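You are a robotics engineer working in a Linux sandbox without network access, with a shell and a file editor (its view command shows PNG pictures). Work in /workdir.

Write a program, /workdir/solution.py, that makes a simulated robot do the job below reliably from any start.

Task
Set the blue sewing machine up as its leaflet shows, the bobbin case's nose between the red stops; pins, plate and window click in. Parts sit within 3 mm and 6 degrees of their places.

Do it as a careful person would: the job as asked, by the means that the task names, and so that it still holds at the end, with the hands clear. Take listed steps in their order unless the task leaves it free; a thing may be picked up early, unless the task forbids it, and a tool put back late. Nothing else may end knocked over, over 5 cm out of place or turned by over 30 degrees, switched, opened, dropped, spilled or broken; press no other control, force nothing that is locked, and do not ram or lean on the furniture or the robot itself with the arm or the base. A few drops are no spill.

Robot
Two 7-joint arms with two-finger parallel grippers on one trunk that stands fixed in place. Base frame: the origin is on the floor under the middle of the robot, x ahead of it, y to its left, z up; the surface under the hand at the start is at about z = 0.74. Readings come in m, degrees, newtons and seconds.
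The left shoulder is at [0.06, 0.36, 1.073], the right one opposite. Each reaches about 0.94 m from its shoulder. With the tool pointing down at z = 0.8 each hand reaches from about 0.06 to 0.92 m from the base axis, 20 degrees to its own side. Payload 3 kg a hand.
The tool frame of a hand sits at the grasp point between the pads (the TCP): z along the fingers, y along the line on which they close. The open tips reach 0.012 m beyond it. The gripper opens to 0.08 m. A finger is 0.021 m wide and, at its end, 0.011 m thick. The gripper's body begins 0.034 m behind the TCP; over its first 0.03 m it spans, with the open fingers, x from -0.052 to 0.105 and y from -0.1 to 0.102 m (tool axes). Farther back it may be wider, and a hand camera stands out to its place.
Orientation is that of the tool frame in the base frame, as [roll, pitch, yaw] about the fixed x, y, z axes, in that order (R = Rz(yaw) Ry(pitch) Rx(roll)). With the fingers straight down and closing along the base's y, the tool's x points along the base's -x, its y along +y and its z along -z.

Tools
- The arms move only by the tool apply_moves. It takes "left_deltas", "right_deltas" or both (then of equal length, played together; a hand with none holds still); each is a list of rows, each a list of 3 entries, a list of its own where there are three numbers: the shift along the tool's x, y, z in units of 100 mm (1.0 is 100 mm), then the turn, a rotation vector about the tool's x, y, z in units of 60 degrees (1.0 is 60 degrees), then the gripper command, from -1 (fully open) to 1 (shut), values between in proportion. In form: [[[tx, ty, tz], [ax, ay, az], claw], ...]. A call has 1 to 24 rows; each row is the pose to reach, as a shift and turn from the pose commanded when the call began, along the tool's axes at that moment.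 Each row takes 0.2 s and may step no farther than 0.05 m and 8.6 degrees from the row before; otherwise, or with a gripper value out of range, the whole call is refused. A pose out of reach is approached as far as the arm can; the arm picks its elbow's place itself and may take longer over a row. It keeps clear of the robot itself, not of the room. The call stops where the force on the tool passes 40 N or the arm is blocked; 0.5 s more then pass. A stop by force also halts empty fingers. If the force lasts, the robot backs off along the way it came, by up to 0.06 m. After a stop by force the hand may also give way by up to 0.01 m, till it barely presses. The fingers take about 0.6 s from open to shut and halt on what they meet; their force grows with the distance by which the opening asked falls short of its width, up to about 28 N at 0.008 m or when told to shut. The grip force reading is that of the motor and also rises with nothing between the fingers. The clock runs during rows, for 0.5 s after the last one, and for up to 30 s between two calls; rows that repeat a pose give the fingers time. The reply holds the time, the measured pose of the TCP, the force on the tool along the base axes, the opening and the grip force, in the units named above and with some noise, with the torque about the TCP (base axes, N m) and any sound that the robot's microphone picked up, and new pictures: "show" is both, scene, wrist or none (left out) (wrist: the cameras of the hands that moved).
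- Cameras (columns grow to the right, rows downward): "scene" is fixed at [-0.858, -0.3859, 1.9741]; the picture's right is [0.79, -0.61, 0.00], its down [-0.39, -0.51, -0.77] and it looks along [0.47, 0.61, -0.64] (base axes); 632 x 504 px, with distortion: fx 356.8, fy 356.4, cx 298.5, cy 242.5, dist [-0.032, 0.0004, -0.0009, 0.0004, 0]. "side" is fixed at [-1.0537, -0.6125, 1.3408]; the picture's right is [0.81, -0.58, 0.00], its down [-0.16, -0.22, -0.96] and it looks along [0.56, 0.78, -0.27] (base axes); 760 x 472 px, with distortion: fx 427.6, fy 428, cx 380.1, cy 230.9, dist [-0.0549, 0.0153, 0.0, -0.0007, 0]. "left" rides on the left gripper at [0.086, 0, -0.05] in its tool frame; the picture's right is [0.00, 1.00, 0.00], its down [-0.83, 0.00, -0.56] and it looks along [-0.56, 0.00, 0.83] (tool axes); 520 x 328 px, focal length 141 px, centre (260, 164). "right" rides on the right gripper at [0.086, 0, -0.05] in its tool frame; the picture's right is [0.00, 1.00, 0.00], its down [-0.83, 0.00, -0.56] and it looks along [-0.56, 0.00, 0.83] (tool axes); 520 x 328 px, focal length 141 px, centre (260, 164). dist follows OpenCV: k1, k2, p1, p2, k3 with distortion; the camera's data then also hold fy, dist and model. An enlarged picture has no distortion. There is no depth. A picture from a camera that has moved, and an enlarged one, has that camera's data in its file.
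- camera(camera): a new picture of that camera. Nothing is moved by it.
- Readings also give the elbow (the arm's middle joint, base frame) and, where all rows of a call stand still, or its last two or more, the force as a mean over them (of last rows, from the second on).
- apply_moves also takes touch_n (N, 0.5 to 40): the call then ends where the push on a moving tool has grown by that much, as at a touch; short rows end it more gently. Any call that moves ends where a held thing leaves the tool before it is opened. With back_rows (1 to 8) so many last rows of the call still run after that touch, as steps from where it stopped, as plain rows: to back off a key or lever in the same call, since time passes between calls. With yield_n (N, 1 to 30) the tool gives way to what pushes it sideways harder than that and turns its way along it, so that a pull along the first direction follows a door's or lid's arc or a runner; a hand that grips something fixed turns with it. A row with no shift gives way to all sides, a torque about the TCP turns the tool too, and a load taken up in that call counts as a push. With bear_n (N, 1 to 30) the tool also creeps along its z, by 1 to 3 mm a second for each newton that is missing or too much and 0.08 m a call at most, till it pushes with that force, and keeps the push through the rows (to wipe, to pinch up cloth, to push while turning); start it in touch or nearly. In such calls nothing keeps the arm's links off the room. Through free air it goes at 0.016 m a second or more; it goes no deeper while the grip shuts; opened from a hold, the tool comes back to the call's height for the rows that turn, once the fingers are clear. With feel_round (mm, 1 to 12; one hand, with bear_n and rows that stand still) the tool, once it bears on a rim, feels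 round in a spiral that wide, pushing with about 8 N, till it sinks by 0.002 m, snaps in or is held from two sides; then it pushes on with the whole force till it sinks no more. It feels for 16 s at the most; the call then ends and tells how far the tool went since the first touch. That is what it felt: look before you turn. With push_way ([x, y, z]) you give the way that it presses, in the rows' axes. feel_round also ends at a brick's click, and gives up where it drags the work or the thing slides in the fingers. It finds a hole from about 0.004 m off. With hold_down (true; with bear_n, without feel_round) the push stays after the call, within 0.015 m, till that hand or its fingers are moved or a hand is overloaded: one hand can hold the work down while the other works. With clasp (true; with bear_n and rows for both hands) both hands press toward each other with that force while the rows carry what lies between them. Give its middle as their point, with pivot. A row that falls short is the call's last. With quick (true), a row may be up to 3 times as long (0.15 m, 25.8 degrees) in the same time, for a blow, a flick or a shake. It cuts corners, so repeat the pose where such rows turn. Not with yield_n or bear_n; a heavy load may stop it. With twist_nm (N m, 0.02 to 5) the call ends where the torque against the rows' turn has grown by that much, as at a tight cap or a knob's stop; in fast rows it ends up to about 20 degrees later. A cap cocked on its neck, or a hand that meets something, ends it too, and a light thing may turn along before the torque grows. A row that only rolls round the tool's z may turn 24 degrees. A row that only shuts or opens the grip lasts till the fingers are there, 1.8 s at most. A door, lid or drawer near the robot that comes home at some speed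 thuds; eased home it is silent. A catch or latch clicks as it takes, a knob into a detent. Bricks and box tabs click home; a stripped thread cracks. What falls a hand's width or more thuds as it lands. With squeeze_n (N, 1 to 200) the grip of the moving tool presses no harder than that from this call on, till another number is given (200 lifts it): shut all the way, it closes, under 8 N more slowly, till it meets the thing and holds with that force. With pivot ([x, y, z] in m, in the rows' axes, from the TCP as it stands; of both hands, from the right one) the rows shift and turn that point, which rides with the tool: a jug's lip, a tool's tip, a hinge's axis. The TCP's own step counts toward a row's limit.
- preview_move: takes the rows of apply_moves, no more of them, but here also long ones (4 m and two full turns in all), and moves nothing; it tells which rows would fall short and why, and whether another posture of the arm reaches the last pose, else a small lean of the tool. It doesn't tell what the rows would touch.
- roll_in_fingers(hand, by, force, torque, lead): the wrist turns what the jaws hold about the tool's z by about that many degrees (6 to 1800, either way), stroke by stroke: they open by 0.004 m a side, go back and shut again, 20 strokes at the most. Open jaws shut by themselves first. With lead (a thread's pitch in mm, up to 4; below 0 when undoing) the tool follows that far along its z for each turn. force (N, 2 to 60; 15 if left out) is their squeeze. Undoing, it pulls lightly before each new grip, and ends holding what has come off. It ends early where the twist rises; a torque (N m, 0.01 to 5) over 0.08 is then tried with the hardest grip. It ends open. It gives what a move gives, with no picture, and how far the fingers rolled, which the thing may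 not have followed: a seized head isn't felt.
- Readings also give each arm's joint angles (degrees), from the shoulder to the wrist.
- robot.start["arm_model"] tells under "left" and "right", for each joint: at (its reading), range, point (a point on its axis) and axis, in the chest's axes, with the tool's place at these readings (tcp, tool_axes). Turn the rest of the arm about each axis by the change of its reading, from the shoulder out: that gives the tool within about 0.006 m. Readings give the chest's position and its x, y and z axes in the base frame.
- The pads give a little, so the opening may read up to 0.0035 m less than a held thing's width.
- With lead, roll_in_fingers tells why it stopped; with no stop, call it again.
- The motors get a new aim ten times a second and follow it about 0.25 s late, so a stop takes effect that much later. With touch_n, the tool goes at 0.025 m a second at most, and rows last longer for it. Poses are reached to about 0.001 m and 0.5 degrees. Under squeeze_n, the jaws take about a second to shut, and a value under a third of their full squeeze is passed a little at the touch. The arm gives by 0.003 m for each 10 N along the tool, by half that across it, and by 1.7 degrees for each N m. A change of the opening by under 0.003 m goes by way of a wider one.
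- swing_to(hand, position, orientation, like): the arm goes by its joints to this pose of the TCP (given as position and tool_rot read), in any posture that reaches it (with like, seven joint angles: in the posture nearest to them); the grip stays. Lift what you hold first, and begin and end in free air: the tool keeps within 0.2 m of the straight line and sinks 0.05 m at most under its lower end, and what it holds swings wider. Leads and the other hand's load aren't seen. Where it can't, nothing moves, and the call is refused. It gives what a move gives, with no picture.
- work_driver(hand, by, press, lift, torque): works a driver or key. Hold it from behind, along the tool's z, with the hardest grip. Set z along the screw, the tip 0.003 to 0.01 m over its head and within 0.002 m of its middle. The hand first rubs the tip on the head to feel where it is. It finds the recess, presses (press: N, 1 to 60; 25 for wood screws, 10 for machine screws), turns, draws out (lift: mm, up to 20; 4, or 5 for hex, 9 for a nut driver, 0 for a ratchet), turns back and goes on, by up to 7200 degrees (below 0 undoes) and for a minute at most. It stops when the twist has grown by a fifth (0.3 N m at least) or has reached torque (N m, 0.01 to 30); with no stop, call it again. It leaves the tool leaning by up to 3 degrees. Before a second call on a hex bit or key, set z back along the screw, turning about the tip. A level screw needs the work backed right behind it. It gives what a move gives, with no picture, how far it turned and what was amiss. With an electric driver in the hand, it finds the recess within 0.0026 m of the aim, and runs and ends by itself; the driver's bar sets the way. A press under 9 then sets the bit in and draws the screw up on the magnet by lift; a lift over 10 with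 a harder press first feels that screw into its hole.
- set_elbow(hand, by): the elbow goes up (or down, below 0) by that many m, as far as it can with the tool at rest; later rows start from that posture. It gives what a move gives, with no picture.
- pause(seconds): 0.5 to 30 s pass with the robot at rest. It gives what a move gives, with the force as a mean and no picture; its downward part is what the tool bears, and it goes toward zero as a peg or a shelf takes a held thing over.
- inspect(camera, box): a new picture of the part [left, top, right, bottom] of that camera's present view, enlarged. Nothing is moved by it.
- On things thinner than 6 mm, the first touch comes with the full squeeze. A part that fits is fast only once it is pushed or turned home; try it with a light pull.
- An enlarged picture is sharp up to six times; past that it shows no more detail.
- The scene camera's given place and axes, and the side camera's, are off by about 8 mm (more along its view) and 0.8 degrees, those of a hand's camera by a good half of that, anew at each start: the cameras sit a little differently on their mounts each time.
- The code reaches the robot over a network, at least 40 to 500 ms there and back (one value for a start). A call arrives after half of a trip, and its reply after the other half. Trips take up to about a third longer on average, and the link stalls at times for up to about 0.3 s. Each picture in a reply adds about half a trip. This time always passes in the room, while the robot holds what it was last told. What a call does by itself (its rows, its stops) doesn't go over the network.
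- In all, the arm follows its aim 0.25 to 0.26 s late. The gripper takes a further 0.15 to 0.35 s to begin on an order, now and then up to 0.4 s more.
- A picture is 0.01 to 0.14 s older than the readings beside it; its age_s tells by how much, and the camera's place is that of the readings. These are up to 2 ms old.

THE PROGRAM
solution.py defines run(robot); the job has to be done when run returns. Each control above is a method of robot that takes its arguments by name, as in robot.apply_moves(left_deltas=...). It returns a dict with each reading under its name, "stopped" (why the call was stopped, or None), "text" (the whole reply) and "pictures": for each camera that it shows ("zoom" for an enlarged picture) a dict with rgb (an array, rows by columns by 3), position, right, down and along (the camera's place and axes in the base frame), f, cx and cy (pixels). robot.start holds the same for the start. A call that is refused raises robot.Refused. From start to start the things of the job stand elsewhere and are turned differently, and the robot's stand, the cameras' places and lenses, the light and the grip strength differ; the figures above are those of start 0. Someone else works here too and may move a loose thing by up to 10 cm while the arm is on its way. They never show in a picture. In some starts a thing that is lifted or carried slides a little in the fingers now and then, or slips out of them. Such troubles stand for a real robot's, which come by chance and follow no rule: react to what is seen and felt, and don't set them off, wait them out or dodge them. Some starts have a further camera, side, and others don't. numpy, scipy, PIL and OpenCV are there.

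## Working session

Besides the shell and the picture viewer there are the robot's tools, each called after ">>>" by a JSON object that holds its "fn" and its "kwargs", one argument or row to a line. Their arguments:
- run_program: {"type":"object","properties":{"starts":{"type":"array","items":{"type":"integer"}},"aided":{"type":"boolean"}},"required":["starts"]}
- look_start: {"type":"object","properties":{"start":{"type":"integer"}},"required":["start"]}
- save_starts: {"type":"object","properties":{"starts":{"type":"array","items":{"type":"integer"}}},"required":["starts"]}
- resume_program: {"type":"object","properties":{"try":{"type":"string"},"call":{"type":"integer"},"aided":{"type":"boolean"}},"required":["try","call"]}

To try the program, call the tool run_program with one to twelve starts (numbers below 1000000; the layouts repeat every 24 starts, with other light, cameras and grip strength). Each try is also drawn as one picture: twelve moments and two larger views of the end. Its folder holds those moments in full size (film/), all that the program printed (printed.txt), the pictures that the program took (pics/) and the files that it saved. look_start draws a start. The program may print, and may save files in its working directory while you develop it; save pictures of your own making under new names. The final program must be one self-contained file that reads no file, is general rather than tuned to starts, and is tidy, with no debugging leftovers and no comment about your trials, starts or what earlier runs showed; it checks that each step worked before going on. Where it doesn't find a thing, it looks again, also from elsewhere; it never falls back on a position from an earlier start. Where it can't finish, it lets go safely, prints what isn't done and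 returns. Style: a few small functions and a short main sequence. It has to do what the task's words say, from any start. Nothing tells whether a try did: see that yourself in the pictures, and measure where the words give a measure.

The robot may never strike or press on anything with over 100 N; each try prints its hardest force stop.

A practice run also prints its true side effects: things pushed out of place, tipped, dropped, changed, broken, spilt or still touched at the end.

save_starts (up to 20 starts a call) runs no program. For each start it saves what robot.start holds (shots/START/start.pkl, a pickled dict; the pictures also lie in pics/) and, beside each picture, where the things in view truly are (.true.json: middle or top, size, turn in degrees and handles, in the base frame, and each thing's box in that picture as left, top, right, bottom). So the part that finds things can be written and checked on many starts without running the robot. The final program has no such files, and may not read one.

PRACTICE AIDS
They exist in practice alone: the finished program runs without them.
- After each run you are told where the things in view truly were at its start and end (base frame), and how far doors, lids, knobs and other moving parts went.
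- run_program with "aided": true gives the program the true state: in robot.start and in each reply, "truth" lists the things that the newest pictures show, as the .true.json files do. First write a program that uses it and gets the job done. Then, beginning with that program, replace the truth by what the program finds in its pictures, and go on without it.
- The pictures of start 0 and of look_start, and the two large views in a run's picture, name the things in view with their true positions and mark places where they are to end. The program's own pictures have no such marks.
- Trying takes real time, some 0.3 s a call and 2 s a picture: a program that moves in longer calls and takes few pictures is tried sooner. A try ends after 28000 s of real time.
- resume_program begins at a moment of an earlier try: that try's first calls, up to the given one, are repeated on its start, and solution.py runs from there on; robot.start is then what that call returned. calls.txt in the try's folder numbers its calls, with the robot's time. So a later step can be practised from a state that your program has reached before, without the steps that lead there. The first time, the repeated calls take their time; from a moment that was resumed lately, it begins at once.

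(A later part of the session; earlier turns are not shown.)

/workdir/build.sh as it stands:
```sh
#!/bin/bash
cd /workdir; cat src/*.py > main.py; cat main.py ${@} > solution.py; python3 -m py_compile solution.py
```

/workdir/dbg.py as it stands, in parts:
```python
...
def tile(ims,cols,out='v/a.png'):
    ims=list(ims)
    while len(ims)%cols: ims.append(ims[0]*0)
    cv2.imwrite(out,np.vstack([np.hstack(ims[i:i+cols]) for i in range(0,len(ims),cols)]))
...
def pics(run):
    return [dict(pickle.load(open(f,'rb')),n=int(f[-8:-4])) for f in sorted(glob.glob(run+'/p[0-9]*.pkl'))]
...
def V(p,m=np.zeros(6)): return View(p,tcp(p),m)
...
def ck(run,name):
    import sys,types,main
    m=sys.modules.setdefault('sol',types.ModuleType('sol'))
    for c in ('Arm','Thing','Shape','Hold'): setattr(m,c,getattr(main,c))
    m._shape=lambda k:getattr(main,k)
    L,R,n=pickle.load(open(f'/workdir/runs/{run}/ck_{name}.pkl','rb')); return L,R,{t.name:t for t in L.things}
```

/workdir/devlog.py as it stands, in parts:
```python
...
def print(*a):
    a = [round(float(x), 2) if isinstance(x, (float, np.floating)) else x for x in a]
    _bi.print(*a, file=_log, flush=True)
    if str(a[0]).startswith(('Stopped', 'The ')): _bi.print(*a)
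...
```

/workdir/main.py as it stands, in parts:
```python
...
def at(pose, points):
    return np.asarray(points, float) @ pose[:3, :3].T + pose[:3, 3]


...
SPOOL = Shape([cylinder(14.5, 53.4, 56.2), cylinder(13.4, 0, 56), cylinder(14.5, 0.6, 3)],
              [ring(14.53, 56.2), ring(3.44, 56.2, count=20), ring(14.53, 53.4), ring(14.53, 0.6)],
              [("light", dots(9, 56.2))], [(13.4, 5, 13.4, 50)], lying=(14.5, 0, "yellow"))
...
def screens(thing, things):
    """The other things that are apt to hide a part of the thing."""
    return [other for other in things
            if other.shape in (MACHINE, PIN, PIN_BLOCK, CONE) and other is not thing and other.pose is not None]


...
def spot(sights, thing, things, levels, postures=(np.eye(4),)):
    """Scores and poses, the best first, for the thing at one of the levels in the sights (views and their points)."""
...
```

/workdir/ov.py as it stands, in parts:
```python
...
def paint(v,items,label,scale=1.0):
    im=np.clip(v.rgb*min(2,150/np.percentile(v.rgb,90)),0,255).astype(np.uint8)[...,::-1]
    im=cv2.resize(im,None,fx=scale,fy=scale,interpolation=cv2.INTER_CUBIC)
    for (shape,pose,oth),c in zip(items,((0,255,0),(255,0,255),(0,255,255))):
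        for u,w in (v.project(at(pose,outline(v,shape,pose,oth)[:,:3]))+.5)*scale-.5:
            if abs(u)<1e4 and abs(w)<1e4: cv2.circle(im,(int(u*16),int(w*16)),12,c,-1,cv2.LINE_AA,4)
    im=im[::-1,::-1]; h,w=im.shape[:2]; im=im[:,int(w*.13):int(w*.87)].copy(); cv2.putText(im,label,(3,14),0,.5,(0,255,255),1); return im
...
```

```bash
cd /workdir && cat src/g_steps.py src/h_main.py; cat devlog.py d1.py t52.py
```

```text
# ---------------------------------------------------------------- the steps

@dataclass
class Step:
    """How one part is fitted."""
    name: str
    side: str
    seat: tuple           # in the machine's axes
    hold: Hold
    entry: float          # how high above the seat the part must come in
    leave: float          # and where the fingers let it go,
    gap: float            # opening this far a side
    ways: tuple = ()      # the ways to hold it there; if none are given, any that have room
    lean: float = 0       # of the part as it goes in
    shy: float = 0        # how far toward the robot it keeps on the way in
    press: Press = None
    clicks: bool = False
    inside: str = ""      # the part on which it is centred


INTO_WELL, CAMERA_UP = ((0, 27, (0, 0, 0)),), (-35, -27, -45)
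ON_FELT = MACHINE_TOP + 4
PIN_BY_TOP = Hold(6, 79, (40, 30), gap=8)
PIN_BY_FOOT = Hold(6, 26, (60,), offsets=((5, 0, 0),))
LYING_PIN = Hold(6, 72, (-90, -82, -75), offsets=((2.7, 0, 0),), edge=-10.5)
PIN_PRESS = Press(94, tilt=10, sway=(1, 1, 0))
FELT_BY_RIM = Hold(46, 0.3, (0, -5, -10), gap=4)
STEPS = [
    Step("hook", "left", (*WELL, WELL_FLOOR), Hold(42, 4.5, (27,), gap=4), 18, 9.5, 1.5, INTO_WELL,
         shy=1.5, press=Press(10, 14)),
    Step("bobbin case", "left", (*WELL, WELL_FLOOR + 4),
         Hold(30, 4.3, (27,), tuple(a + b for a in (0, 180) for b in range(-45, 46, 15)), gap=4, edge=5), 11, 3.2, 2.5, INTO_WELL,
         press=Press(10.6, 8, sway=(2, 2, 12))),
    Step("wound bobbin", "left", (*WELL, WELL_FLOOR + 6.8), Hold(20.4, 3.8, (27,), edge=5), 11, 4.3, 3, INTO_WELL,
         press=Press(11.2), inside="bobbin case"),
    # One finger goes into the plate's hole, the other onto its short edge.
    Step("plate", "left", (*WELL, LEDGE), Hold(25, 0.5, (27,), (0, 180), ((0, 28, 0), (0, -28, 0)), 4), 9, 5.3, 2,
         ((0, 27, (0, 28, 0)), (0, 27, (0, -28, 0))), press=Press(5, 36, sway=(2.5, 0, 0), drag=3.5), clicks=True),
    Step("window", "left", (*WELL, LEDGE + 2.5), Hold(22, 3, (27,), (0, 180), edge=5), 6, 2.5, 4, INTO_WELL,
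         press=Press(10, tilt=33), clicks=True),
    # The attachment leans forward, or the hand would meet the machine's arm.
    Step("attachment", "left", (*PEGS, BASE_TOP + 1.7), Hold(42.3, 42.6, (0, 10), (90, 270), ((30, 0, 0), (40, 0, 0))),
         14, 6, 12, ((270, 10, (40, 0, 0)), (270, 0, (30, 0, 0))), lean=10, press=Press(51.9)),
    Step("right pin", "right", (*RIGHT_HOLE, MACHINE_TOP - 18), PIN_BY_FOOT, 21, 3, 6, press=PIN_PRESS, clicks=True),
    Step("left pin", "right", (*LEFT_HOLE, MACHINE_TOP - 18), PIN_BY_FOOT, 21, 3, 6, press=PIN_PRESS, clicks=True),
    Step("left felt", "right", (*LEFT_HOLE, MACHINE_TOP), FELT_BY_RIM, 79, 35, 4),
    Step("right felt", "right", (*RIGHT_HOLE, MACHINE_TOP), FELT_BY_RIM, 79, 35, 4),
    Step("spool", "right", (*RIGHT_HOLE, ON_FELT), Hold(27, 30, CAMERA_UP), 75, 1, 4),
    Step("cone", "right", (*LEFT_HOLE, ON_FELT), Hold(28, 75, CAMERA_UP), 75, 1, 4),
    Step("bare bobbin", "right", (*WINDER, MACHINE_TOP + 2.8), Hold(20.4, 2.4, CAMERA_UP), 19, 1, 4,
         press=Press(12, 10, yaw=60, sway=(1, 1, 0))),
    Step("spool holder", "right", (*RIGHT_HOLE, ON_FELT + 56.5), Hold(16, 3.9, CAMERA_UP), 18.5, 1, 4)]


def ways_in(arm, part, step, seat, hold):
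    """The ways in which the arm can hold the part as it goes to its seat."""
    return dict.fromkeys(step.ways, 12) or ways(arm, part, raised(seat, step.leave + 8), hold,
                                                step.entry + 10 - step.leave)


def take_pin(arm, pin, step, seat):
    """The handier hand takes the pin by its top. If that is the other hand, this one takes it over near its foot."""
    _, helper, by_top = handiest(arm.other, pin, PIN_BY_TOP)
    there = ways_in(arm, pin, step, seat, by_top) if helper is arm else ways(helper, pin, pin.pose, by_top)
    if not pick(helper, pin, by_top, there):
        raise Trouble(f"neither hand can get at the {pin.name}")
    if helper is not arm:
        there = ways_in(arm, pin, step, seat, step.hold)
        hand_over(helper, step.hold, step.hold.grip(*max(there, key=there.get)))


def bring(arm, part, step, seat):
    """Fetches the part and lets it go at its seat."""
    if part.shape is PIN and not is_lying(part.pose):
        take_pin(arm, part, step, seat)
    else:
        hold = LYING_PIN if part.shape is PIN else step.hold
        fetch(arm, part, hold, ways_in(arm, part, step, seat, hold))
    lower(arm, seat @ frame((-step.lean / 10, 0, 0), pitch=-step.lean), step.entry, step.leave, step.shy)
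    let_go(arm, seat, step.gap, max(step.entry, part.shape.height) - step.hold.height - step.leave + 12)


def is_at(part, seat, within):
    """Whether the part is that near to its seat, and turned like it."""
    period = part.shape.period
    error = (heading(inv(seat) @ part.pose) + period / 2) % period - period / 2 if period else 0
    x, y, z = (part.pose - seat)[:3, 3]
    return max(np.hypot(x, y), abs(z) / 3, abs(error) / 4) < within and not is_lying(part.pose)


def finish(arm, part, step, seat, clicks):
    """Makes sure that the part is home, by pressing on it, by a look or both."""
    if step.press and not (step.clicks and arm.clicks > clicks):
        press(arm, part, seat, step.press, clicks + step.clicks)
        part.pose = seat
    if part.shape is CASE:
        face(arm, part, arm.pose)
    if part.shape is CASE or not step.press:
        look_at(arm, part, 5)
        if not is_at(part, seat, 2):
            raise Trouble(f"the {part.name} does not sit right")


# ---------------------------------------------------------------- the main sequence

def set_aside(arm):
    """Sets the held thing down on a free place of the table; a pin is laid down."""
    posture = frame(yaw=heading(arm.held.pose))
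    if arm.held.shape is PIN:
        posture = raised(PIN.postures[1], 14) @ frame(yaw=-bearing(arm.grip))
    for place, yaw in product(islice(free_places(arm.things, arm.held, [posture]), 8), (0, 45, -45, 90, -90, 180)):
        place = arm.held.shape.turned(place, yaw)
        hand = place @ inv(arm.grip)
        if arm.clearance(hand) > 2 and arm.travel(raised(hand, 25), [hand]):
            return put_down(arm, place)
    raise Trouble(f"there is no place to set the {arm.held.name} down")


def withdraw(arm):
    """Empties the hand and parks it."""
    if arm.held and arm.width < 2:
        arm.held = None
    for _ in range(5):
        if arm.clearance(arm.pose) < 6 and arm.clearance(raised(arm.pose, 20)) >= arm.clearance(arm.pose) - 1:
            arm.touch(raised(arm.pose, 20), 8, 4)
    if arm.held:
        set_aside(arm)
    arm.park()


def recover(arm, trouble, *things):
    print(f"Trying again: {trouble}.")
    withdraw(arm)
    withdraw(arm.other)
    for thing in things:
        find_again(arm, thing)


def free_spool(arm, spool, cone):
    for _ in range(3):
        try:
            return push_out(arm, spool, cone)
        except Trouble as trouble:
            recover(arm, trouble, cone, spool)


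def carry_out(arm, part, step, seat):
    """Does one step. If something goes wrong, finds the part anew and tries again."""
    clicks, refit, part.seat = arm.clicks, False, seat
    for _ in range(5):
        try:
            if refit or not is_at(part, seat, 4 if step.press else 2):
                refit = False
                bring(arm, part, step, seat)
            refit = True
            return finish(arm, part, step, seat, clicks)
        except Trouble as trouble:
            recover(arm, trouble, part)
    raise Trouble(f"the {part.name} could not be fitted")


def seat_of(step, parts):
    seat = parts["machine"].pose @ frame(step.seat)
    return moved(seat, (parts[step.inside].pose - seat)[:3, 3] * (1, 1, 0)) if step.inside else seat


def run(robot):
    things, steps = [], list(STEPS)
    arms = {side: Arm(robot, side, things) for side in ("left", "right")}
    arms["left"].other, arms["right"].other = arms["right"], arms["left"]
    try:
        parts = find_parts(arms["left"], arms["right"])
        for step in STEPS:
            if step.name == "right pin":
                free_spool(arms["right"], parts["spool"], parts["cone"])
            carry_out(arms[step.side], parts[step.name], step, seat_of(step, parts))
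            steps.remove(step)
    except Trouble as trouble:
        print(f"Stopped: {trouble}. Not fitted: {', '.join(step.name for step in steps)}.")
    for arm in arms.values():
        try:
            withdraw(arm)
        except Trouble as trouble:
            print(f"The {arm.side} hand stays where it is: {trouble}.")
import pickle as _pk, time as _time, builtins as _bi, traceback as _tb
np.set_printoptions(suppress=True, linewidth=170, precision=2)
_log = open('log.txt', 'w')
def print(*a):
    a = [round(float(x), 2) if isinstance(x, (float, np.floating)) else x for x in a]
    _bi.print(*a, file=_log, flush=True)
    if str(a[0]).startswith(('Stopped', 'The ')): _bi.print(*a)
class Spy:
    "logs every picture with its readings"
    def __init__(s, r, n=0): s.r, s.n, s.start, s.Refused, s.last = r, n, r.start, r.Refused, r.start
    def __getattr__(s, name):
        def call(**kw):
            rep = getattr(s.r, name)(**kw); s.n += 1
            if 'left_position' in rep: s.last = rep
            for k, p in rep.get('pictures', {}).items():
                arm = ARMS.get(kw.get('camera', k))
                extra = dict(mount=arm.mount, things={t.name: t.pose for t in arm.things}, held=arm.held and arm.held.name) if arm else {}
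                _pk.dump(dict(p, cam=kw.get('camera', k), rep={a: b for a, b in s.last.items() if a != 'pictures'}, truth=rep.get('truth'), **extra), open(f'p{s.n:04d}.pkl', 'wb'))
                print(f'   [{s.n}] pic')
            note = ' / '.join(l for l in rep['text'].split('\n') if not l.startswith(('clock', 'left_', 'right_', 'chest', 'left joints', 'right joints', 'truth', 'stops so far', 'hardest press')))
            if name not in ('inspect', 'camera') and note and not (name == 'preview_move' and 'short' not in note): print(f'   [{s.n}] ' + note.replace('the force on the tool changed by as much as was asked', 'touch').split('; the commanded')[0][:200])
            return rep
        return call
ARMS = {}
_init = Arm.__init__
def _new(self, robot, side, things): _init(self, robot, side, things); ARMS[side] = self
Arm.__init__ = _new
def dump(name):
    left, right = ARMS['left'], ARMS['right']; robot = left.robot
    left.robot = right.robot = None
    _pk.dump((left, right, robot.n), open(f"ck_{name.replace(' ', '')}.pkl", "wb"))
    left.robot = right.robot = robot
    print(f"== {name}: call {robot.n}, clock {robot.last['clock']:.0f}, cpu {_time.process_time():.0f}")
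def restore(path, robot):
    left, right, n = _pk.load(open(path, "rb"))
    robot = Spy(robot, n)
    for arm in left, right: arm.robot = robot; arm.note(robot.start); ARMS[arm.side] = arm
    return left, right, {t.name: t for t in left.things}
import sys as _sys, types as _types
_m = _sys.modules.setdefault('sol', _types.ModuleType('sol'))
for _c in (Arm, Thing, Shape, Hold): _c.__module__ = 'sol'; setattr(_m, _c.__name__, _c)
SHAPES = {k: v for k, v in globals().items() if isinstance(v, Shape)}
Shape.__reduce__ = lambda s: (_shape, ([k for k, v in SHAPES.items() if v is s][0],))
def _shape(k): return SHAPES[k]
_shape.__module__ = 'sol'; _m._shape = _shape
_carry_out, _run = carry_out, run
def carry_out(arm, part, *a):
    dump(part.name); _carry_out(arm, part, *a)
_free = free_spool
def free_spool(*a):
    dump('push'); _free(*a)
def run(robot):
    _run(Spy(robot)); dump('end')
def resume(robot, run, name, last=None):
    left, right, T = restore(f"/workdir/runs/{run}/ck_{name.replace(' ', '')}.pkl", robot)
    names = [s.name for s in STEPS]
    try:
        if name == 'push': free_spool(right, T['spool'], T['cone']); name = 'right pin'
        for step in STEPS[names.index(name):names.index(last) + 1 if last else None]:
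            carry_out(ARMS[step.side], T[step.name], step, seat_of(step, T))
    except Trouble as trouble: print('Stopped:', trouble)
    withdraw(left); withdraw(right); dump('end')
from ov import *
import time
def things_of(run,p):
    L,R,T=ck(run,'end')
    for n,P in p['things'].items():
        if n in T: T[n].pose=P
    return L.things,T
main.print=lambda *a:print(*a,end=' | ')
for run,ns in (('046_start66',(68,)),('046_start60',(65,))):
    for n in ns:
        p=load(run,n); v=V(p,p['mount']); th,T=things_of(run,p); T['spool'].pose=None
        r=spot([(v,at(T['machine'].pose,(170,90,0)))],T['spool'],th,[0]); measure(v,T['spool'],th,r[0][1]); print()
run='046_start54'
import re
for m in re.finditer(r'\[(\d+)\] pic\n  measure (\D+?) (\[.*|9 9.*)',open(f'runs/{run}/log.txt').read()):
    if m[2] in('bobbin case','right felt','cone','spool holder','left pin','spool'):
        p=load(run,m[1]); th,T=things_of(run,p); t=T[m[2]]
        if t.pose is not None: print(m[3],'->',end=''); measure(V(p,p['mount']),t,th,t.pose,10,0 if t.shape is PIN else 14); print()
```

```bash
cd /workdir && ./build.sh && cat ov.py dbg.py | head -90; grep -n -B3 "spot spool" runs/046_start66/log.txt | head -60; grep -n -B3 "spot spool" runs/046_start60/log.txt | head -40
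```

```text
"ov.py run:n:thing ... : crops with the noted pose (green) and, for held things, the best fit (magenta)"
import sys
from dbg import *
import main
SH=dict(PARTS,**{'left pin':PIN,'right pin':PIN})
def load(run,n): return dict(pickle.load(open(glob.glob(f'runs/{run}')[0]+f'/p{int(n):04d}.pkl','rb')),n=int(n))
def pads_of(p):
    half=1000*p['rep'][p['cam']+'_gripper_width']/2+.5
    return [Thing("", Shape([box(-9, 9, half, half + 15, -34, 12), box(-9, 9, -half - 15, -half, -34, 12)]), tcp(p))]
def paint(v,items,label,scale=1.0):
    im=np.clip(v.rgb*min(2,150/np.percentile(v.rgb,90)),0,255).astype(np.uint8)[...,::-1]
    im=cv2.resize(im,None,fx=scale,fy=scale,interpolation=cv2.INTER_CUBIC)
    for (shape,pose,oth),c in zip(items,((0,255,0),(255,0,255),(0,255,255))):
        for u,w in (v.project(at(pose,outline(v,shape,pose,oth)[:,:3]))+.5)*scale-.5:
            if abs(u)<1e4 and abs(w)<1e4: cv2.circle(im,(int(u*16),int(w*16)),12,c,-1,cv2.LINE_AA,4)
    im=im[::-1,::-1]; h,w=im.shape[:2]; im=im[:,int(w*.13):int(w*.87)].copy(); cv2.putText(im,label,(3,14),0,.5,(0,255,255),1); return im
if __name__=='__main__':
    ims=[]
    for a in sys.argv[1:]:
        run,n,*name=a.split(':'); p=load(run.replace('_','_start'),n); v=V(p,p['mount']); name=(name or [p['held']])[0]; items=[]
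        if name:
            name=[k for k in SH if k.startswith(name) or k.endswith(name)][0]; sh,pose=SH[name],p['things'][name]
            if pose is None: pass
            elif p['held']==name: o=pads_of(p); items=[(sh,pose,o),(sh,best_fit(v,sh,pose,tcp(p),o),o)]
            else: items=[(sh,pose,())]
        ims.append(cv2.resize(paint(v,items,a),(385,328)))
    tile(ims,min(4,len(ims)))
"dev helpers"
import pickle,cv2,numpy as np
from main import *
def metre_mount(f):
    m=np.load(f); return np.r_[m[:3]*1000,np.degrees(m[3:])]
def draw(view,items,scale=2,flip=True,label=None):
    im=np.clip(view.rgb,0,255).astype(np.uint8)[...,::-1]
    im=cv2.resize(im,None,fx=scale,fy=scale,interpolation=cv2.INTER_CUBIC)
    for shape,pose in items:
        e=outline(view,shape,pose)
        for u,v in (view.project(at(pose,e[:,:3]))+.5)*scale-.5:
            if abs(u)<1e4 and abs(v)<1e4: cv2.circle(im,(int(u*16),int(v*16)),12,(0,255,0),-1,cv2.LINE_AA,4)
    if flip: im=im[::-1,::-1].copy()
    if label: cv2.putText(im,label,(3,14),0,.5,(0,255,255),1)
    return im
def tile(ims,cols,out='v/a.png'):
    ims=list(ims)
    while len(ims)%cols: ims.append(ims[0]*0)
    cv2.imwrite(out,np.vstack([np.hstack(ims[i:i+cols]) for i in range(0,len(ims),cols)]))
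def load_pic(run,n):
    import json,glob
    f=glob.glob(f'{run}/pics/{n:03d}_*.json')[0]
    d=json.load(open(f)); d['rgb']=cv2.imread(f[:-5]+'.png')[...,::-1]
    return d
import glob
np.set_printoptions(suppress=True,linewidth=170,precision=2)
LAY=pickle.load(open('/workdir/layouts.pkl','rb'))
def pics(run):
    return [dict(pickle.load(open(f,'rb')),n=int(f[-8:-4])) for f in sorted(glob.glob(run+'/p[0-9]*.pkl'))]
def tcp(p):
    k=p['cam']; r,pp,y=p['rep'][k+'_tool_rot']; return frame(1000*np.array(p['rep'][k+'_position']),y,pp,r)
def V(p,m=np.zeros(6)): return View(p,tcp(p),m)
def state(name):
    import sys,types,main
    m=sys.modules.setdefault('sol',types.ModuleType('sol'))
    for c in ('Arm','Thing','Shape','Hold'): setattr(m,c,getattr(main,c))
    m._shape=lambda k:getattr(main,k)
    return pickle.load(open(f'/workdir/ck/{name}.pkl','rb'))
def ck(run,name):
    import sys,types,main
    m=sys.modules.setdefault('sol',types.ModuleType('sol'))
    for c in ('Arm','Thing','Shape','Hold'): setattr(m,c,getattr(main,c))
    m._shape=lambda k:getattr(main,k)
    L,R,n=pickle.load(open(f'/workdir/runs/{run}/ck_{name}.pkl','rb')); return L,R,{t.name:t for t in L.things}
37-spot bare bobbin 0.70[-54. 574.   6.] 0.44[-112.  429.    6.]
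38-   [63] pic
39-  measure bare bobbin [ 0.23 -0.08  0.  ] 0.0 0.81
40:spot spool holder 0.88[-112.  427.    6.]
41:spot spool 0.63[151. 114.  28.]
42-   [68] pic
43:spot spool 0.63[151. 114.  28.]
--
45-   [76] pic
46-   [79] pic
47-   [82] pic
48:spot spool 0.63[151. 114.  28.]
--
50-   [88] pic
51-   [91] pic
52-   [94] pic
53:spot spool 0.63[151. 114.  28.] 0.46[ 11. 392.  28.] 0.45[ 10. 420.  28.]
37-spot bare bobbin 0.67[-85. 489.   6.] 0.52[-126.  347.    6.]
38-   [60] pic
39-  measure bare bobbin [0.72 0.2  0.  ] 0.0 0.78
40:spot spool holder 0.96[-127.  348.    6.] 0.85[-128.  348.    6.] 0.66[-40. 640.   6.]
41:spot spool
42-   [65] pic
43:spot spool 0.65[149. 105.  28.] 0.40[155. 106.  28.]
--
45-   [73] pic
46-   [76] pic
47-   [79] pic
48:spot spool 0.65[149. 105.  28.] 0.40[155. 106.  28.]
--
50-   [85] pic
51-   [88] pic
52-   [91] pic
53:spot spool 0.65[149. 105.  28.] 0.50[ 20. 452.  28.] 0.50[ 19. 425.  28.]
```

```bash
cd /workdir && sed -n 1,20p runs/046_start66/log.txt | cut -c1-150; cat > t53.py <<'EOF'
from ov import *
def things_of(run,p):
    L,R,T=ck(run,'end')
    for n,P in p['things'].items():
        if n in T: T[n].pose=P
    return L.things,T
main.print=lambda *a:print(*a,end=' | ')
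ims=[]
for run in ('046_start66','046_start60'):
    L,R,T=ck(run,'end'); th=L.things; T['spool'].pose=None
    for p in pics('runs/'+run):
        v=V(p,(L if p['cam']=='left' else R).mount)
        r=spot([(v,at(T['machine'].pose,(170,150,0)))],T['spool'],th,[0]) if p['n']>15 and p['n']<70 else []
        if r and r[0][0]>0.55:
            print(run,p['n'],p['cam']); ims.append(paint(v,[(SPOOL,r[0][1],screens(T['spool'],th))],f"{run} {p['n']}",1.5))
print(); tile([cv2.resize(i,(577,492)) for i in ims],2)
EOF
python3 t53.py
```

```text
   [2] pic
   [7] pic
   [10] pic
   [13] pic
   [16] pic
   [19] pic
   [22] pic
   [25] pic
  mount 7 of 7 0.09
  mount 7 of 7 0.09
right 7 [ 3.63 -2.27 -7.64  0.42  0.42  0.11] [ 657.95 -250.19  740.  ] -0.03
   [30] pic
   [33] pic
   [36] pic
   [39] pic
spot felt 0.91[ 21. 343.  15.] 0.91[ 24. 348.  15.] 0.91[ 28. 347.  15.]
   [42] pic
   [45] pic
   [48] pic
   [51] pic
spot spool | spot spool | spot spool 0.42[153.  -7.  28.] | spot spool | spot spool | spot spool 0.86[152. 114.  28.] | 046_start66 33 left
spot spool | spot spool | spot spool | spot spool | spot spool | spot spool | spot spool | spot spool | spot spool | spot spool | spot spool | spot spool | spot spool | spot spool | spot spool 0.69[149. 105.  28.] | 046_start60 27 left
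spot spool | spot spool | spot spool | spot spool | spot spool | spot spool | spot spool | spot spool | spot spool | spot spool | spot spool | spot spool 0.93[149. 105.  28.] 0.93[149. 105.  28.] 0.57[155. 106.  28.] | 046_start60 65 right
```

View /workdir/v/a.png

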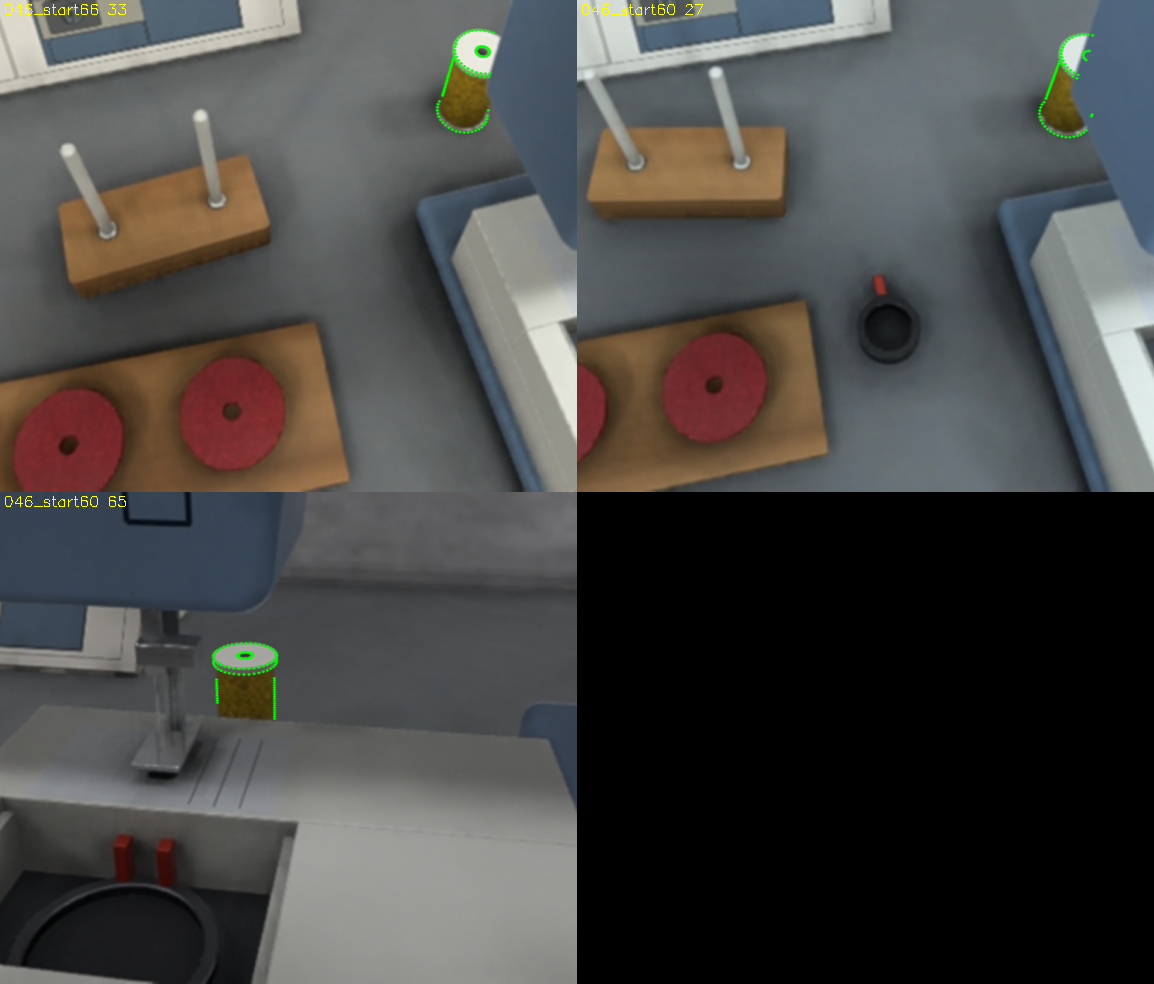

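```bash
cd /workdir && sed -i "s/for run,ns in (('046_start66',(68,)),('046_start60',(65,))):/for run,ns in (('046_start60',(65,)),):/" t52.py && python3 t52.py
```

```text
spot spool 0.93[149. 105.  28.] 0.57[155. 106.  28.] 0.45[143. 103.  28.] |   measure spool [0.   0.01 0.  ] 0.0 0.93 | 
[-0.14 -0.17  0.  ] -0.5 0.91 ->  measure bobbin case [-0.14 -0.17  0.  ] -0.5 0.91 | 
[-0.97  1.09  0.  ] -1.0 0.73 ->  measure bobbin case [-0.97  1.09  0.  ] -1.0 0.76 | 
[-1.2   1.39  0.  ] 0.0 0.78 ->  measure left pin [-1.2   1.39  0.  ] 0.0 0.78 | 
[ 0.12 -0.63  0.  ] -0.0 0.93 ->  measure right felt [ 0.12 -0.63  0.  ] -0.0 0.93 | 
[1.12 0.6  0.  ] 0.0 0.99 ->  measure right felt [1.12 0.6  0.  ] 0.0 0.99 | 
[0.7  1.31 0.  ] -0.0 0.92 ->  measure right felt [0.7  1.31 0.  ] -0.0 0.92 | 
9 9 9 9 0.55 ->  measure spool 9 9 9 9 0.55 | 
[ 0.2  -1.01  0.  ] -0.0 0.96 ->  measure spool [ 0.2  -1.01  0.  ] -0.0 0.96 | 
[ 1.12 -0.74  0.  ] 0.0 0.99 ->  measure spool [ 1.12 -0.74  0.  ] 0.0 0.99 | 
[-0.45 -0.2   0.  ] -0.0 0.87 ->  measure spool [-0.45 -0.2   0.  ] -0.0 0.87 | 
[-0.02  0.    0.  ] 0.0 0.98 ->  measure cone [-0.02  0.    0.  ] 0.0 0.98 | 
[-1.52  0.13  0.  ] -0.0 0.96 ->  measure cone [-1.52  0.13  0.  ] -0.0 0.96 | 
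[ 0.56 -0.27  0.  ] -0.0 0.94 ->  measure cone [ 0.56 -0.27  0.  ] -0.0 0.94 | 
[ 0.22 -0.65  0.  ] -0.0 0.87 ->  measure spool holder [ 0.22 -0.65  0.  ] -0.0 0.87 | 
[-0.5  1.1  0. ] -0.0 0.85 ->  measure spool holder [-0.5  1.1  0. ] -0.0 0.85 | 
```

```bash
cd /workdir && ./build.sh devlog.py d1.py && cat sm.sh lg.sh
```

```text
#!/bin/bash
# sm.sh run : one line per step
python3 - "$@" <<'P'
import sys,re,glob
for d in sorted(glob.glob(f'/workdir/runs/{sys.argv[1]}*'),key=lambda d:int(d.split('start')[1])):
    print('--',d.split('/')[-1])
    t=open(d+'/log.txt').read()
    for part in re.split(r'^== ',t,flags=re.M)[1:]:
        L=part.split('\n'); name=L[0].split(':')[0]; call=re.search(r'call (\d+), clock (\d+)',L[0]); o=f'{name[-9:]:9s} {call[1]:>3s} '
        for l in L[1:]:
            n=[round(float(x),1) for x in re.findall(r'-?\d+\.?\d*',l)]
            if l.startswith('  measure'): o+=f'm{np3(n)} ' if 0 else f'm({n[0]:g},{n[1]:g},{n[2]:g};{n[3]:g};{l.split()[-1]}) '
            elif l.startswith('  held'): o+=f'h({n[1]:g}>{n[2]:g};{n[4]:g},{n[5]:g},{n[6]:g}) '
            elif l.startswith('  lowered'): o+=f'L({n[0]:g},{n[1]:g},{n[2]:g}) '
            elif l.startswith('  pressed'): o+=f'P({n[2]:g}) '
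            elif l.startswith('  put down'): o+='PUT '
            elif l.startswith(('Trying','Stopped')): o+='!!'+l.split(': ',1)[1][:60]+' '
            elif l.startswith('spot'): o+='s'+' '.join(l.split()[-4:])+' '
            if 'heard' in l: o+=l.split('heard: ')[1].split(' /')[0].upper()+' '
            if 'N' in l and 'passed' in l: o+='FORCE '
        print(o)
P
#!/bin/bash
# lg.sh run from [to] : part of a log without the noise
awk -v a="== $2" -v b="== ${3:-zzzz}" 'index($0,a)==1{p=1} index($0,b)==1{p=0} p' runs/$1/log.txt | grep -v -E "^ +\[[0-9]+\] (stopped in row [0-9]+ \([a-z]+ hand\): touch)$" | awk '/^ +\[[0-9]+\] pic$/{printf "%s", $1; next} {print}' | cut -c1-${W:-170}
```

>>> {"fn": "run_program", "kwargs": {
  "starts": [66,60,62,28]
}}

```text
start 66: the program ran to its end; ended at 1025 s after 521 calls; force stops 0; side effects: none; picture: runs/047_start66/film.png
truly, at the start (base frame, m): rotary hook middle [0.562, -0.002, 0.746], turned -48.0 degrees; bobbin case middle [0.565, 0.091, 0.746], turned 111.0 degrees; wound bobbin middle [0.596, 0.178, 0.746], turned 0.0 degrees; bare bobbin middle [0.604, 0.324, 0.746], turned 42.0 degrees; flat-bed attachment middle [0.784, 0.282, 0.766], turned -96.0 degrees; spool felt middle [0.683, 0.097, 0.755], turned -94.0 degrees; spool felt middle [0.679, 0.027, 0.755], turned -94.0 degrees; sewing cone middle [0.536, 0.266, 0.788], turned -58.0 degrees; thread spool middle [0.809, -0.136, 0.768], turned 70.0 degrees; spool holder middle [0.546, 0.176, 0.746], turned 124.0 degrees; hook plate middle [0.692, 0.231, 0.755], turned -94.0 degrees; bobbin window middle [0.687, 0.151, 0.758], turned -94.0 degrees; spool pin middle [0.775, 0.068, 0.793], turned -87.0 degrees; spool pin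 middle [0.778, 0.013, 0.793], turned -87.0 degrees; blue sewing machine stitch dial middle [0.665, -0.362, 0.875], turned to 0.0 degrees (shut 0.0, open 240.0); blue sewing machine handwheel middle [0.708, -0.424, 0.925], turned to 0.0 degrees (shut 0.0, open 360.0)
truly, at the end (base frame, m): rotary hook middle [0.641, -0.145, 0.793], turned -44.0 degrees; bobbin case middle [0.647, -0.146, 0.797], turned -90.0 degrees; wound bobbin middle [0.642, -0.146, 0.8], turned -68.0 degrees; bare bobbin middle [0.604, 0.324, 0.746], turned 42.0 degrees; flat-bed attachment middle [0.585, -0.176, 0.786], turned -90.0 degrees; spool felt middle [0.71, -0.31, 0.982], turned -94.0 degrees; spool felt middle [0.71, -0.23, 0.982], turned 176.0 degrees; sewing cone middle [0.709, -0.23, 1.032], turned -148.0 degrees; thread spool middle [0.71, -0.309, 1.012], turned 130.0 degrees; spool holder middle [0.546, 0.176, 0.746], turned 124.0 degrees; hook plate middle [0.64, -0.145, 0.81], turned -90.0 degrees; bobbin window middle [0.64, -0.145, 0.815], turned -92.0 degrees; spool pin middle [0.71, -0.23, 1.009], turned 60.0 degrees; spool pin middle [0.71, -0.31, 1.01], turned 151.0 degrees; blue sewing machine handwheel middle [0.708, -0.424, 0.925], turned to -0.0 degrees (shut 0.0, open 360.0); blue sewing machine stitch dial middle [0.665, -0.362, 0.875], turned to 0.0 degrees (shut 0.0, open 240.0)
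truly, parts that move: blue sewing machine stitch dial turns from 0 (shut) to 240 (open) degrees: 0 at the start, 0 to 0 on the way, 0 at the end; blue sewing machine handwheel turns from 0 (shut) to 360 (open) degrees: 0 at the start, 0 to 0 on the way, -0 at the end
Stopped: the bare bobbin could not be fitted. Not fitted: bare bobbin, spool holder.

start 60: the program ran to its end; ended at 718 s after 385 calls; force stops 1, the hardest at 40 N; side effects: none; picture: runs/047_start60/film.png
truly, at the start (base frame, m): rotary hook middle [0.615, 0.059, 0.746], turned 81.0 degrees; bobbin case middle [0.76, 0.032, 0.746], turned -90.0 degrees; wound bobbin middle [0.645, 0.207, 0.746], turned -124.0 degrees; bare bobbin middle [0.622, 0.288, 0.746], turned -91.0 degrees; flat-bed attachment middle [0.854, 0.296, 0.766], turned 108.0 degrees; spool felt middle [0.745, 0.184, 0.755], turned -91.0 degrees; spool felt middle [0.744, 0.114, 0.755], turned -91.0 degrees; sewing cone middle [0.637, 0.406, 0.788], turned 50.0 degrees; thread spool middle [0.857, -0.095, 0.768], turned 92.0 degrees; spool holder middle [0.58, 0.147, 0.746], turned 147.0 degrees; hook plate middle [0.746, 0.319, 0.755], turned -91.0 degrees; bobbin window middle [0.745, 0.239, 0.758], turned -91.0 degrees; spool pin middle [0.862, 0.144, 0.793], turned -101.0 degrees; spool pin middle [0.852, 0.09, 0.793], turned -101.0 degrees; blue sewing machine stitch dial middle [0.715, -0.312, 0.875], turned to 0.0 degrees (shut 0.0, open 240.0); blue sewing machine handwheel middle [0.758, -0.374, 0.925], turned to 0.0 degrees (shut 0.0, open 360.0)
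truly, at the end (base frame, m): rotary hook middle [0.69, -0.095, 0.793], turned 85.0 degrees; bobbin case middle [0.696, -0.094, 0.797], turned -90.0 degrees; wound bobbin middle [0.691, -0.094, 0.8], turned -114.0 degrees; bare bobbin middle [0.622, 0.288, 0.746], turned -91.0 degrees; flat-bed attachment middle [0.635, -0.125, 0.786], turned 90.0 degrees; spool felt middle [0.745, 0.184, 0.755], turned -91.0 degrees; spool felt middle [0.744, 0.114, 0.755], turned -91.0 degrees; sewing cone middle [0.638, 0.008, 0.788], turned 134.0 degrees; thread spool middle [0.857, -0.095, 0.768], turned 92.0 degrees; spool holder middle [0.58, 0.147, 0.746], turned 147.0 degrees; hook plate middle [0.69, -0.095, 0.81], turned -90.0 degrees; bobbin window middle [0.69, -0.095, 0.815], turned -92.0 degrees; spool pin middle [0.862, 0.144, 0.793], turned -101.0 degrees; spool pin middle [0.852, 0.09, 0.793], turned -101.0 degrees; blue sewing machine handwheel middle [0.758, -0.374, 0.925], turned to -0.0 degrees (shut 0.0, open 360.0); blue sewing machine stitch dial middle [0.715, -0.312, 0.875], turned to 0.0 degrees (shut 0.0, open 240.0)
truly, parts that move: blue sewing machine stitch dial turns from 0 (shut) to 240 (open) degrees: 0 at the start, 0 to 0 on the way, 0 at the end; blue sewing machine handwheel turns from 0 (shut) to 360 (open) degrees: 0 at the start, 0 to 0 on the way, -0 at the end
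Stopped: the spool was not found. Not fitted: right pin, left pin, left felt, right felt, spool, cone, bare bobbin, spool holder.

start 62: the program ran to its end; ended at 1515 s after 838 calls; force stops 0; side effects: none; picture: runs/047_start62/film.png
truly, at the start (base frame, m): rotary hook middle [0.737, -0.026, 0.746], turned -128.0 degrees; bobbin case middle [0.635, 0.047, 0.746], turned -93.0 degrees; wound bobbin middle [0.564, 0.065, 0.746], turned -81.0 degrees; bare bobbin middle [0.68, 0.254, 0.746], turned 4.0 degrees; flat-bed attachment middle [0.857, 0.265, 0.766], turned -80.0 degrees; spool felt middle [0.751, 0.138, 0.755], turned -92.0 degrees; spool felt middle [0.748, 0.069, 0.755], turned -92.0 degrees; sewing cone middle [0.649, 0.343, 0.788], turned 11.0 degrees; thread spool middle [0.848, 0.135, 0.768], turned 87.0 degrees; spool holder middle [0.579, 0.135, 0.746], turned -27.0 degrees; hook plate middle [0.757, 0.273, 0.755], turned -92.0 degrees; bobbin window middle [0.753, 0.193, 0.758], turned -92.0 degrees; spool pin middle [0.895, 0.022, 0.793], turned -102.0 degrees; spool pin middle [0.883, -0.031, 0.793], turned -102.0 degrees; blue sewing machine stitch dial middle [0.715, -0.362, 0.875], turned to 0.0 degrees (shut 0.0, open 240.0); blue sewing machine handwheel middle [0.758, -0.424, 0.925], turned to 0.0 degrees (shut 0.0, open 360.0)
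truly, at the end (base frame, m): rotary hook middle [0.69, -0.145, 0.793], turned -13.0 degrees; bobbin case middle [0.696, -0.145, 0.797], turned -89.0 degrees; wound bobbin middle [0.69, -0.146, 0.8], turned -68.0 degrees; bare bobbin middle [0.68, 0.254, 0.746], turned 4.0 degrees; flat-bed attachment middle [0.635, -0.175, 0.786], turned 89.0 degrees; spool felt middle [0.76, -0.23, 0.982], turned 163.0 degrees; spool felt middle [0.76, -0.31, 0.982], turned -180.0 degrees; sewing cone middle [0.76, -0.231, 1.032], turned 41.0 degrees; thread spool middle [0.761, -0.309, 1.012], turned 87.0 degrees; spool holder middle [0.579, 0.135, 0.746], turned -27.0 degrees; hook plate middle [0.69, -0.145, 0.81], turned -90.0 degrees; bobbin window middle [0.69, -0.145, 0.815], turned -89.0 degrees; spool pin middle [0.76, -0.31, 1.009], turned 74.0 degrees; spool pin middle [0.76, -0.23, 1.01], turned 116.0 degrees; blue sewing machine handwheel middle [0.758, -0.424, 0.925], turned to -0.0 degrees (shut 0.0, open 360.0); blue sewing machine stitch dial middle [0.715, -0.362, 0.875], turned to 0.0 degrees (shut 0.0, open 240.0)
truly, parts that move: blue sewing machine stitch dial turns from 0 (shut) to 240 (open) degrees: 0 at the start, 0 to 0 on the way, 0 at the end; blue sewing machine handwheel turns from 0 (shut) to 360 (open) degrees: 0 at the start, 0 to 0 on the way, -0 at the end
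Stopped: the bare bobbin could not be fitted. Not fitted: bare bobbin, spool holder.

start 28: the program ran to its end; ended at 1207 s after 609 calls; force stops 0; side effects: none; picture: runs/047_start28/film.png
truly, at the start (base frame, m): rotary hook middle [0.606, 0.027, 0.746], turned 94.0 degrees; bobbin case middle [0.566, 0.124, 0.746], turned 124.0 degrees; wound bobbin middle [0.595, 0.206, 0.746], turned -72.0 degrees; bare bobbin middle [0.567, 0.278, 0.746], turned -80.0 degrees; flat-bed attachment middle [0.783, 0.31, 0.766], turned -94.0 degrees; spool felt middle [0.687, 0.179, 0.755], turned -91.0 degrees; spool felt middle [0.685, 0.109, 0.755], turned -91.0 degrees; sewing cone middle [0.562, 0.399, 0.788], turned 119.0 degrees; thread spool middle [0.79, -0.059, 0.768], turned -96.0 degrees; spool holder middle [0.536, 0.191, 0.746], turned -104.0 degrees; hook plate middle [0.689, 0.314, 0.755], turned -91.0 degrees; bobbin window middle [0.688, 0.234, 0.758], turned -91.0 degrees; spool pin middle [0.791, 0.132, 0.793], turned -90.0 degrees; spool pin middle [0.791, 0.077, 0.793], turned -90.0 degrees; blue sewing machine stitch dial middle [0.665, -0.312, 0.875], turned to 0.0 degrees (shut 0.0, open 240.0); blue sewing machine middle [0.658, -0.2, 0.869], turned -90.0 degrees
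truly, at the end (base frame, m): rotary hook middle [0.639, -0.095, 0.793], turned 132.0 degrees; bobbin case middle [0.644, -0.095, 0.797], turned -87.0 degrees; wound bobbin middle [0.639, -0.096, 0.8], turned -72.0 degrees; bare bobbin middle [0.567, 0.278, 0.746], turned -80.0 degrees; flat-bed attachment middle [0.585, -0.125, 0.786], turned -90.0 degrees; spool felt middle [0.687, 0.179, 0.755], turned -91.0 degrees; spool felt middle [0.685, 0.109, 0.755], turned -91.0 degrees; sewing cone middle [0.589, 0.01, 0.788], turned -147.0 degrees; thread spool middle [0.76, -0.008, 0.768], turned -80.0 degrees; spool holder middle [0.536, 0.191, 0.746], turned -104.0 degrees; hook plate middle [0.64, -0.095, 0.81], turned -90.0 degrees; bobbin window middle [0.64, -0.095, 0.815], turned -89.0 degrees; spool pin middle [0.543, 0.048, 0.744], turned 90.0 degrees; spool pin middle [0.71, -0.26, 1.009], turned 90.0 degrees; blue sewing machine handwheel middle [0.708, -0.374, 0.925], turned to 0.0 degrees (shut 0.0, open 360.0); blue sewing machine stitch dial middle [0.665, -0.312, 0.875], turned to 0.0 degrees (shut 0.0, open 240.0)
truly, parts that move: blue sewing machine stitch dial turns from 0 (shut) to 240 (open) degrees: 0 at the start, 0 to 0 on the way, 0 at the end; blue sewing machine handwheel turns from 0 (shut) to 360 (open) degrees: 0 at the start, 0 to 0 on the way, 0 at the end
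Stopped: the left pin could not be fitted. Not fitted: left pin, left felt, right felt, spool, cone, bare bobbin, spool holder.
```

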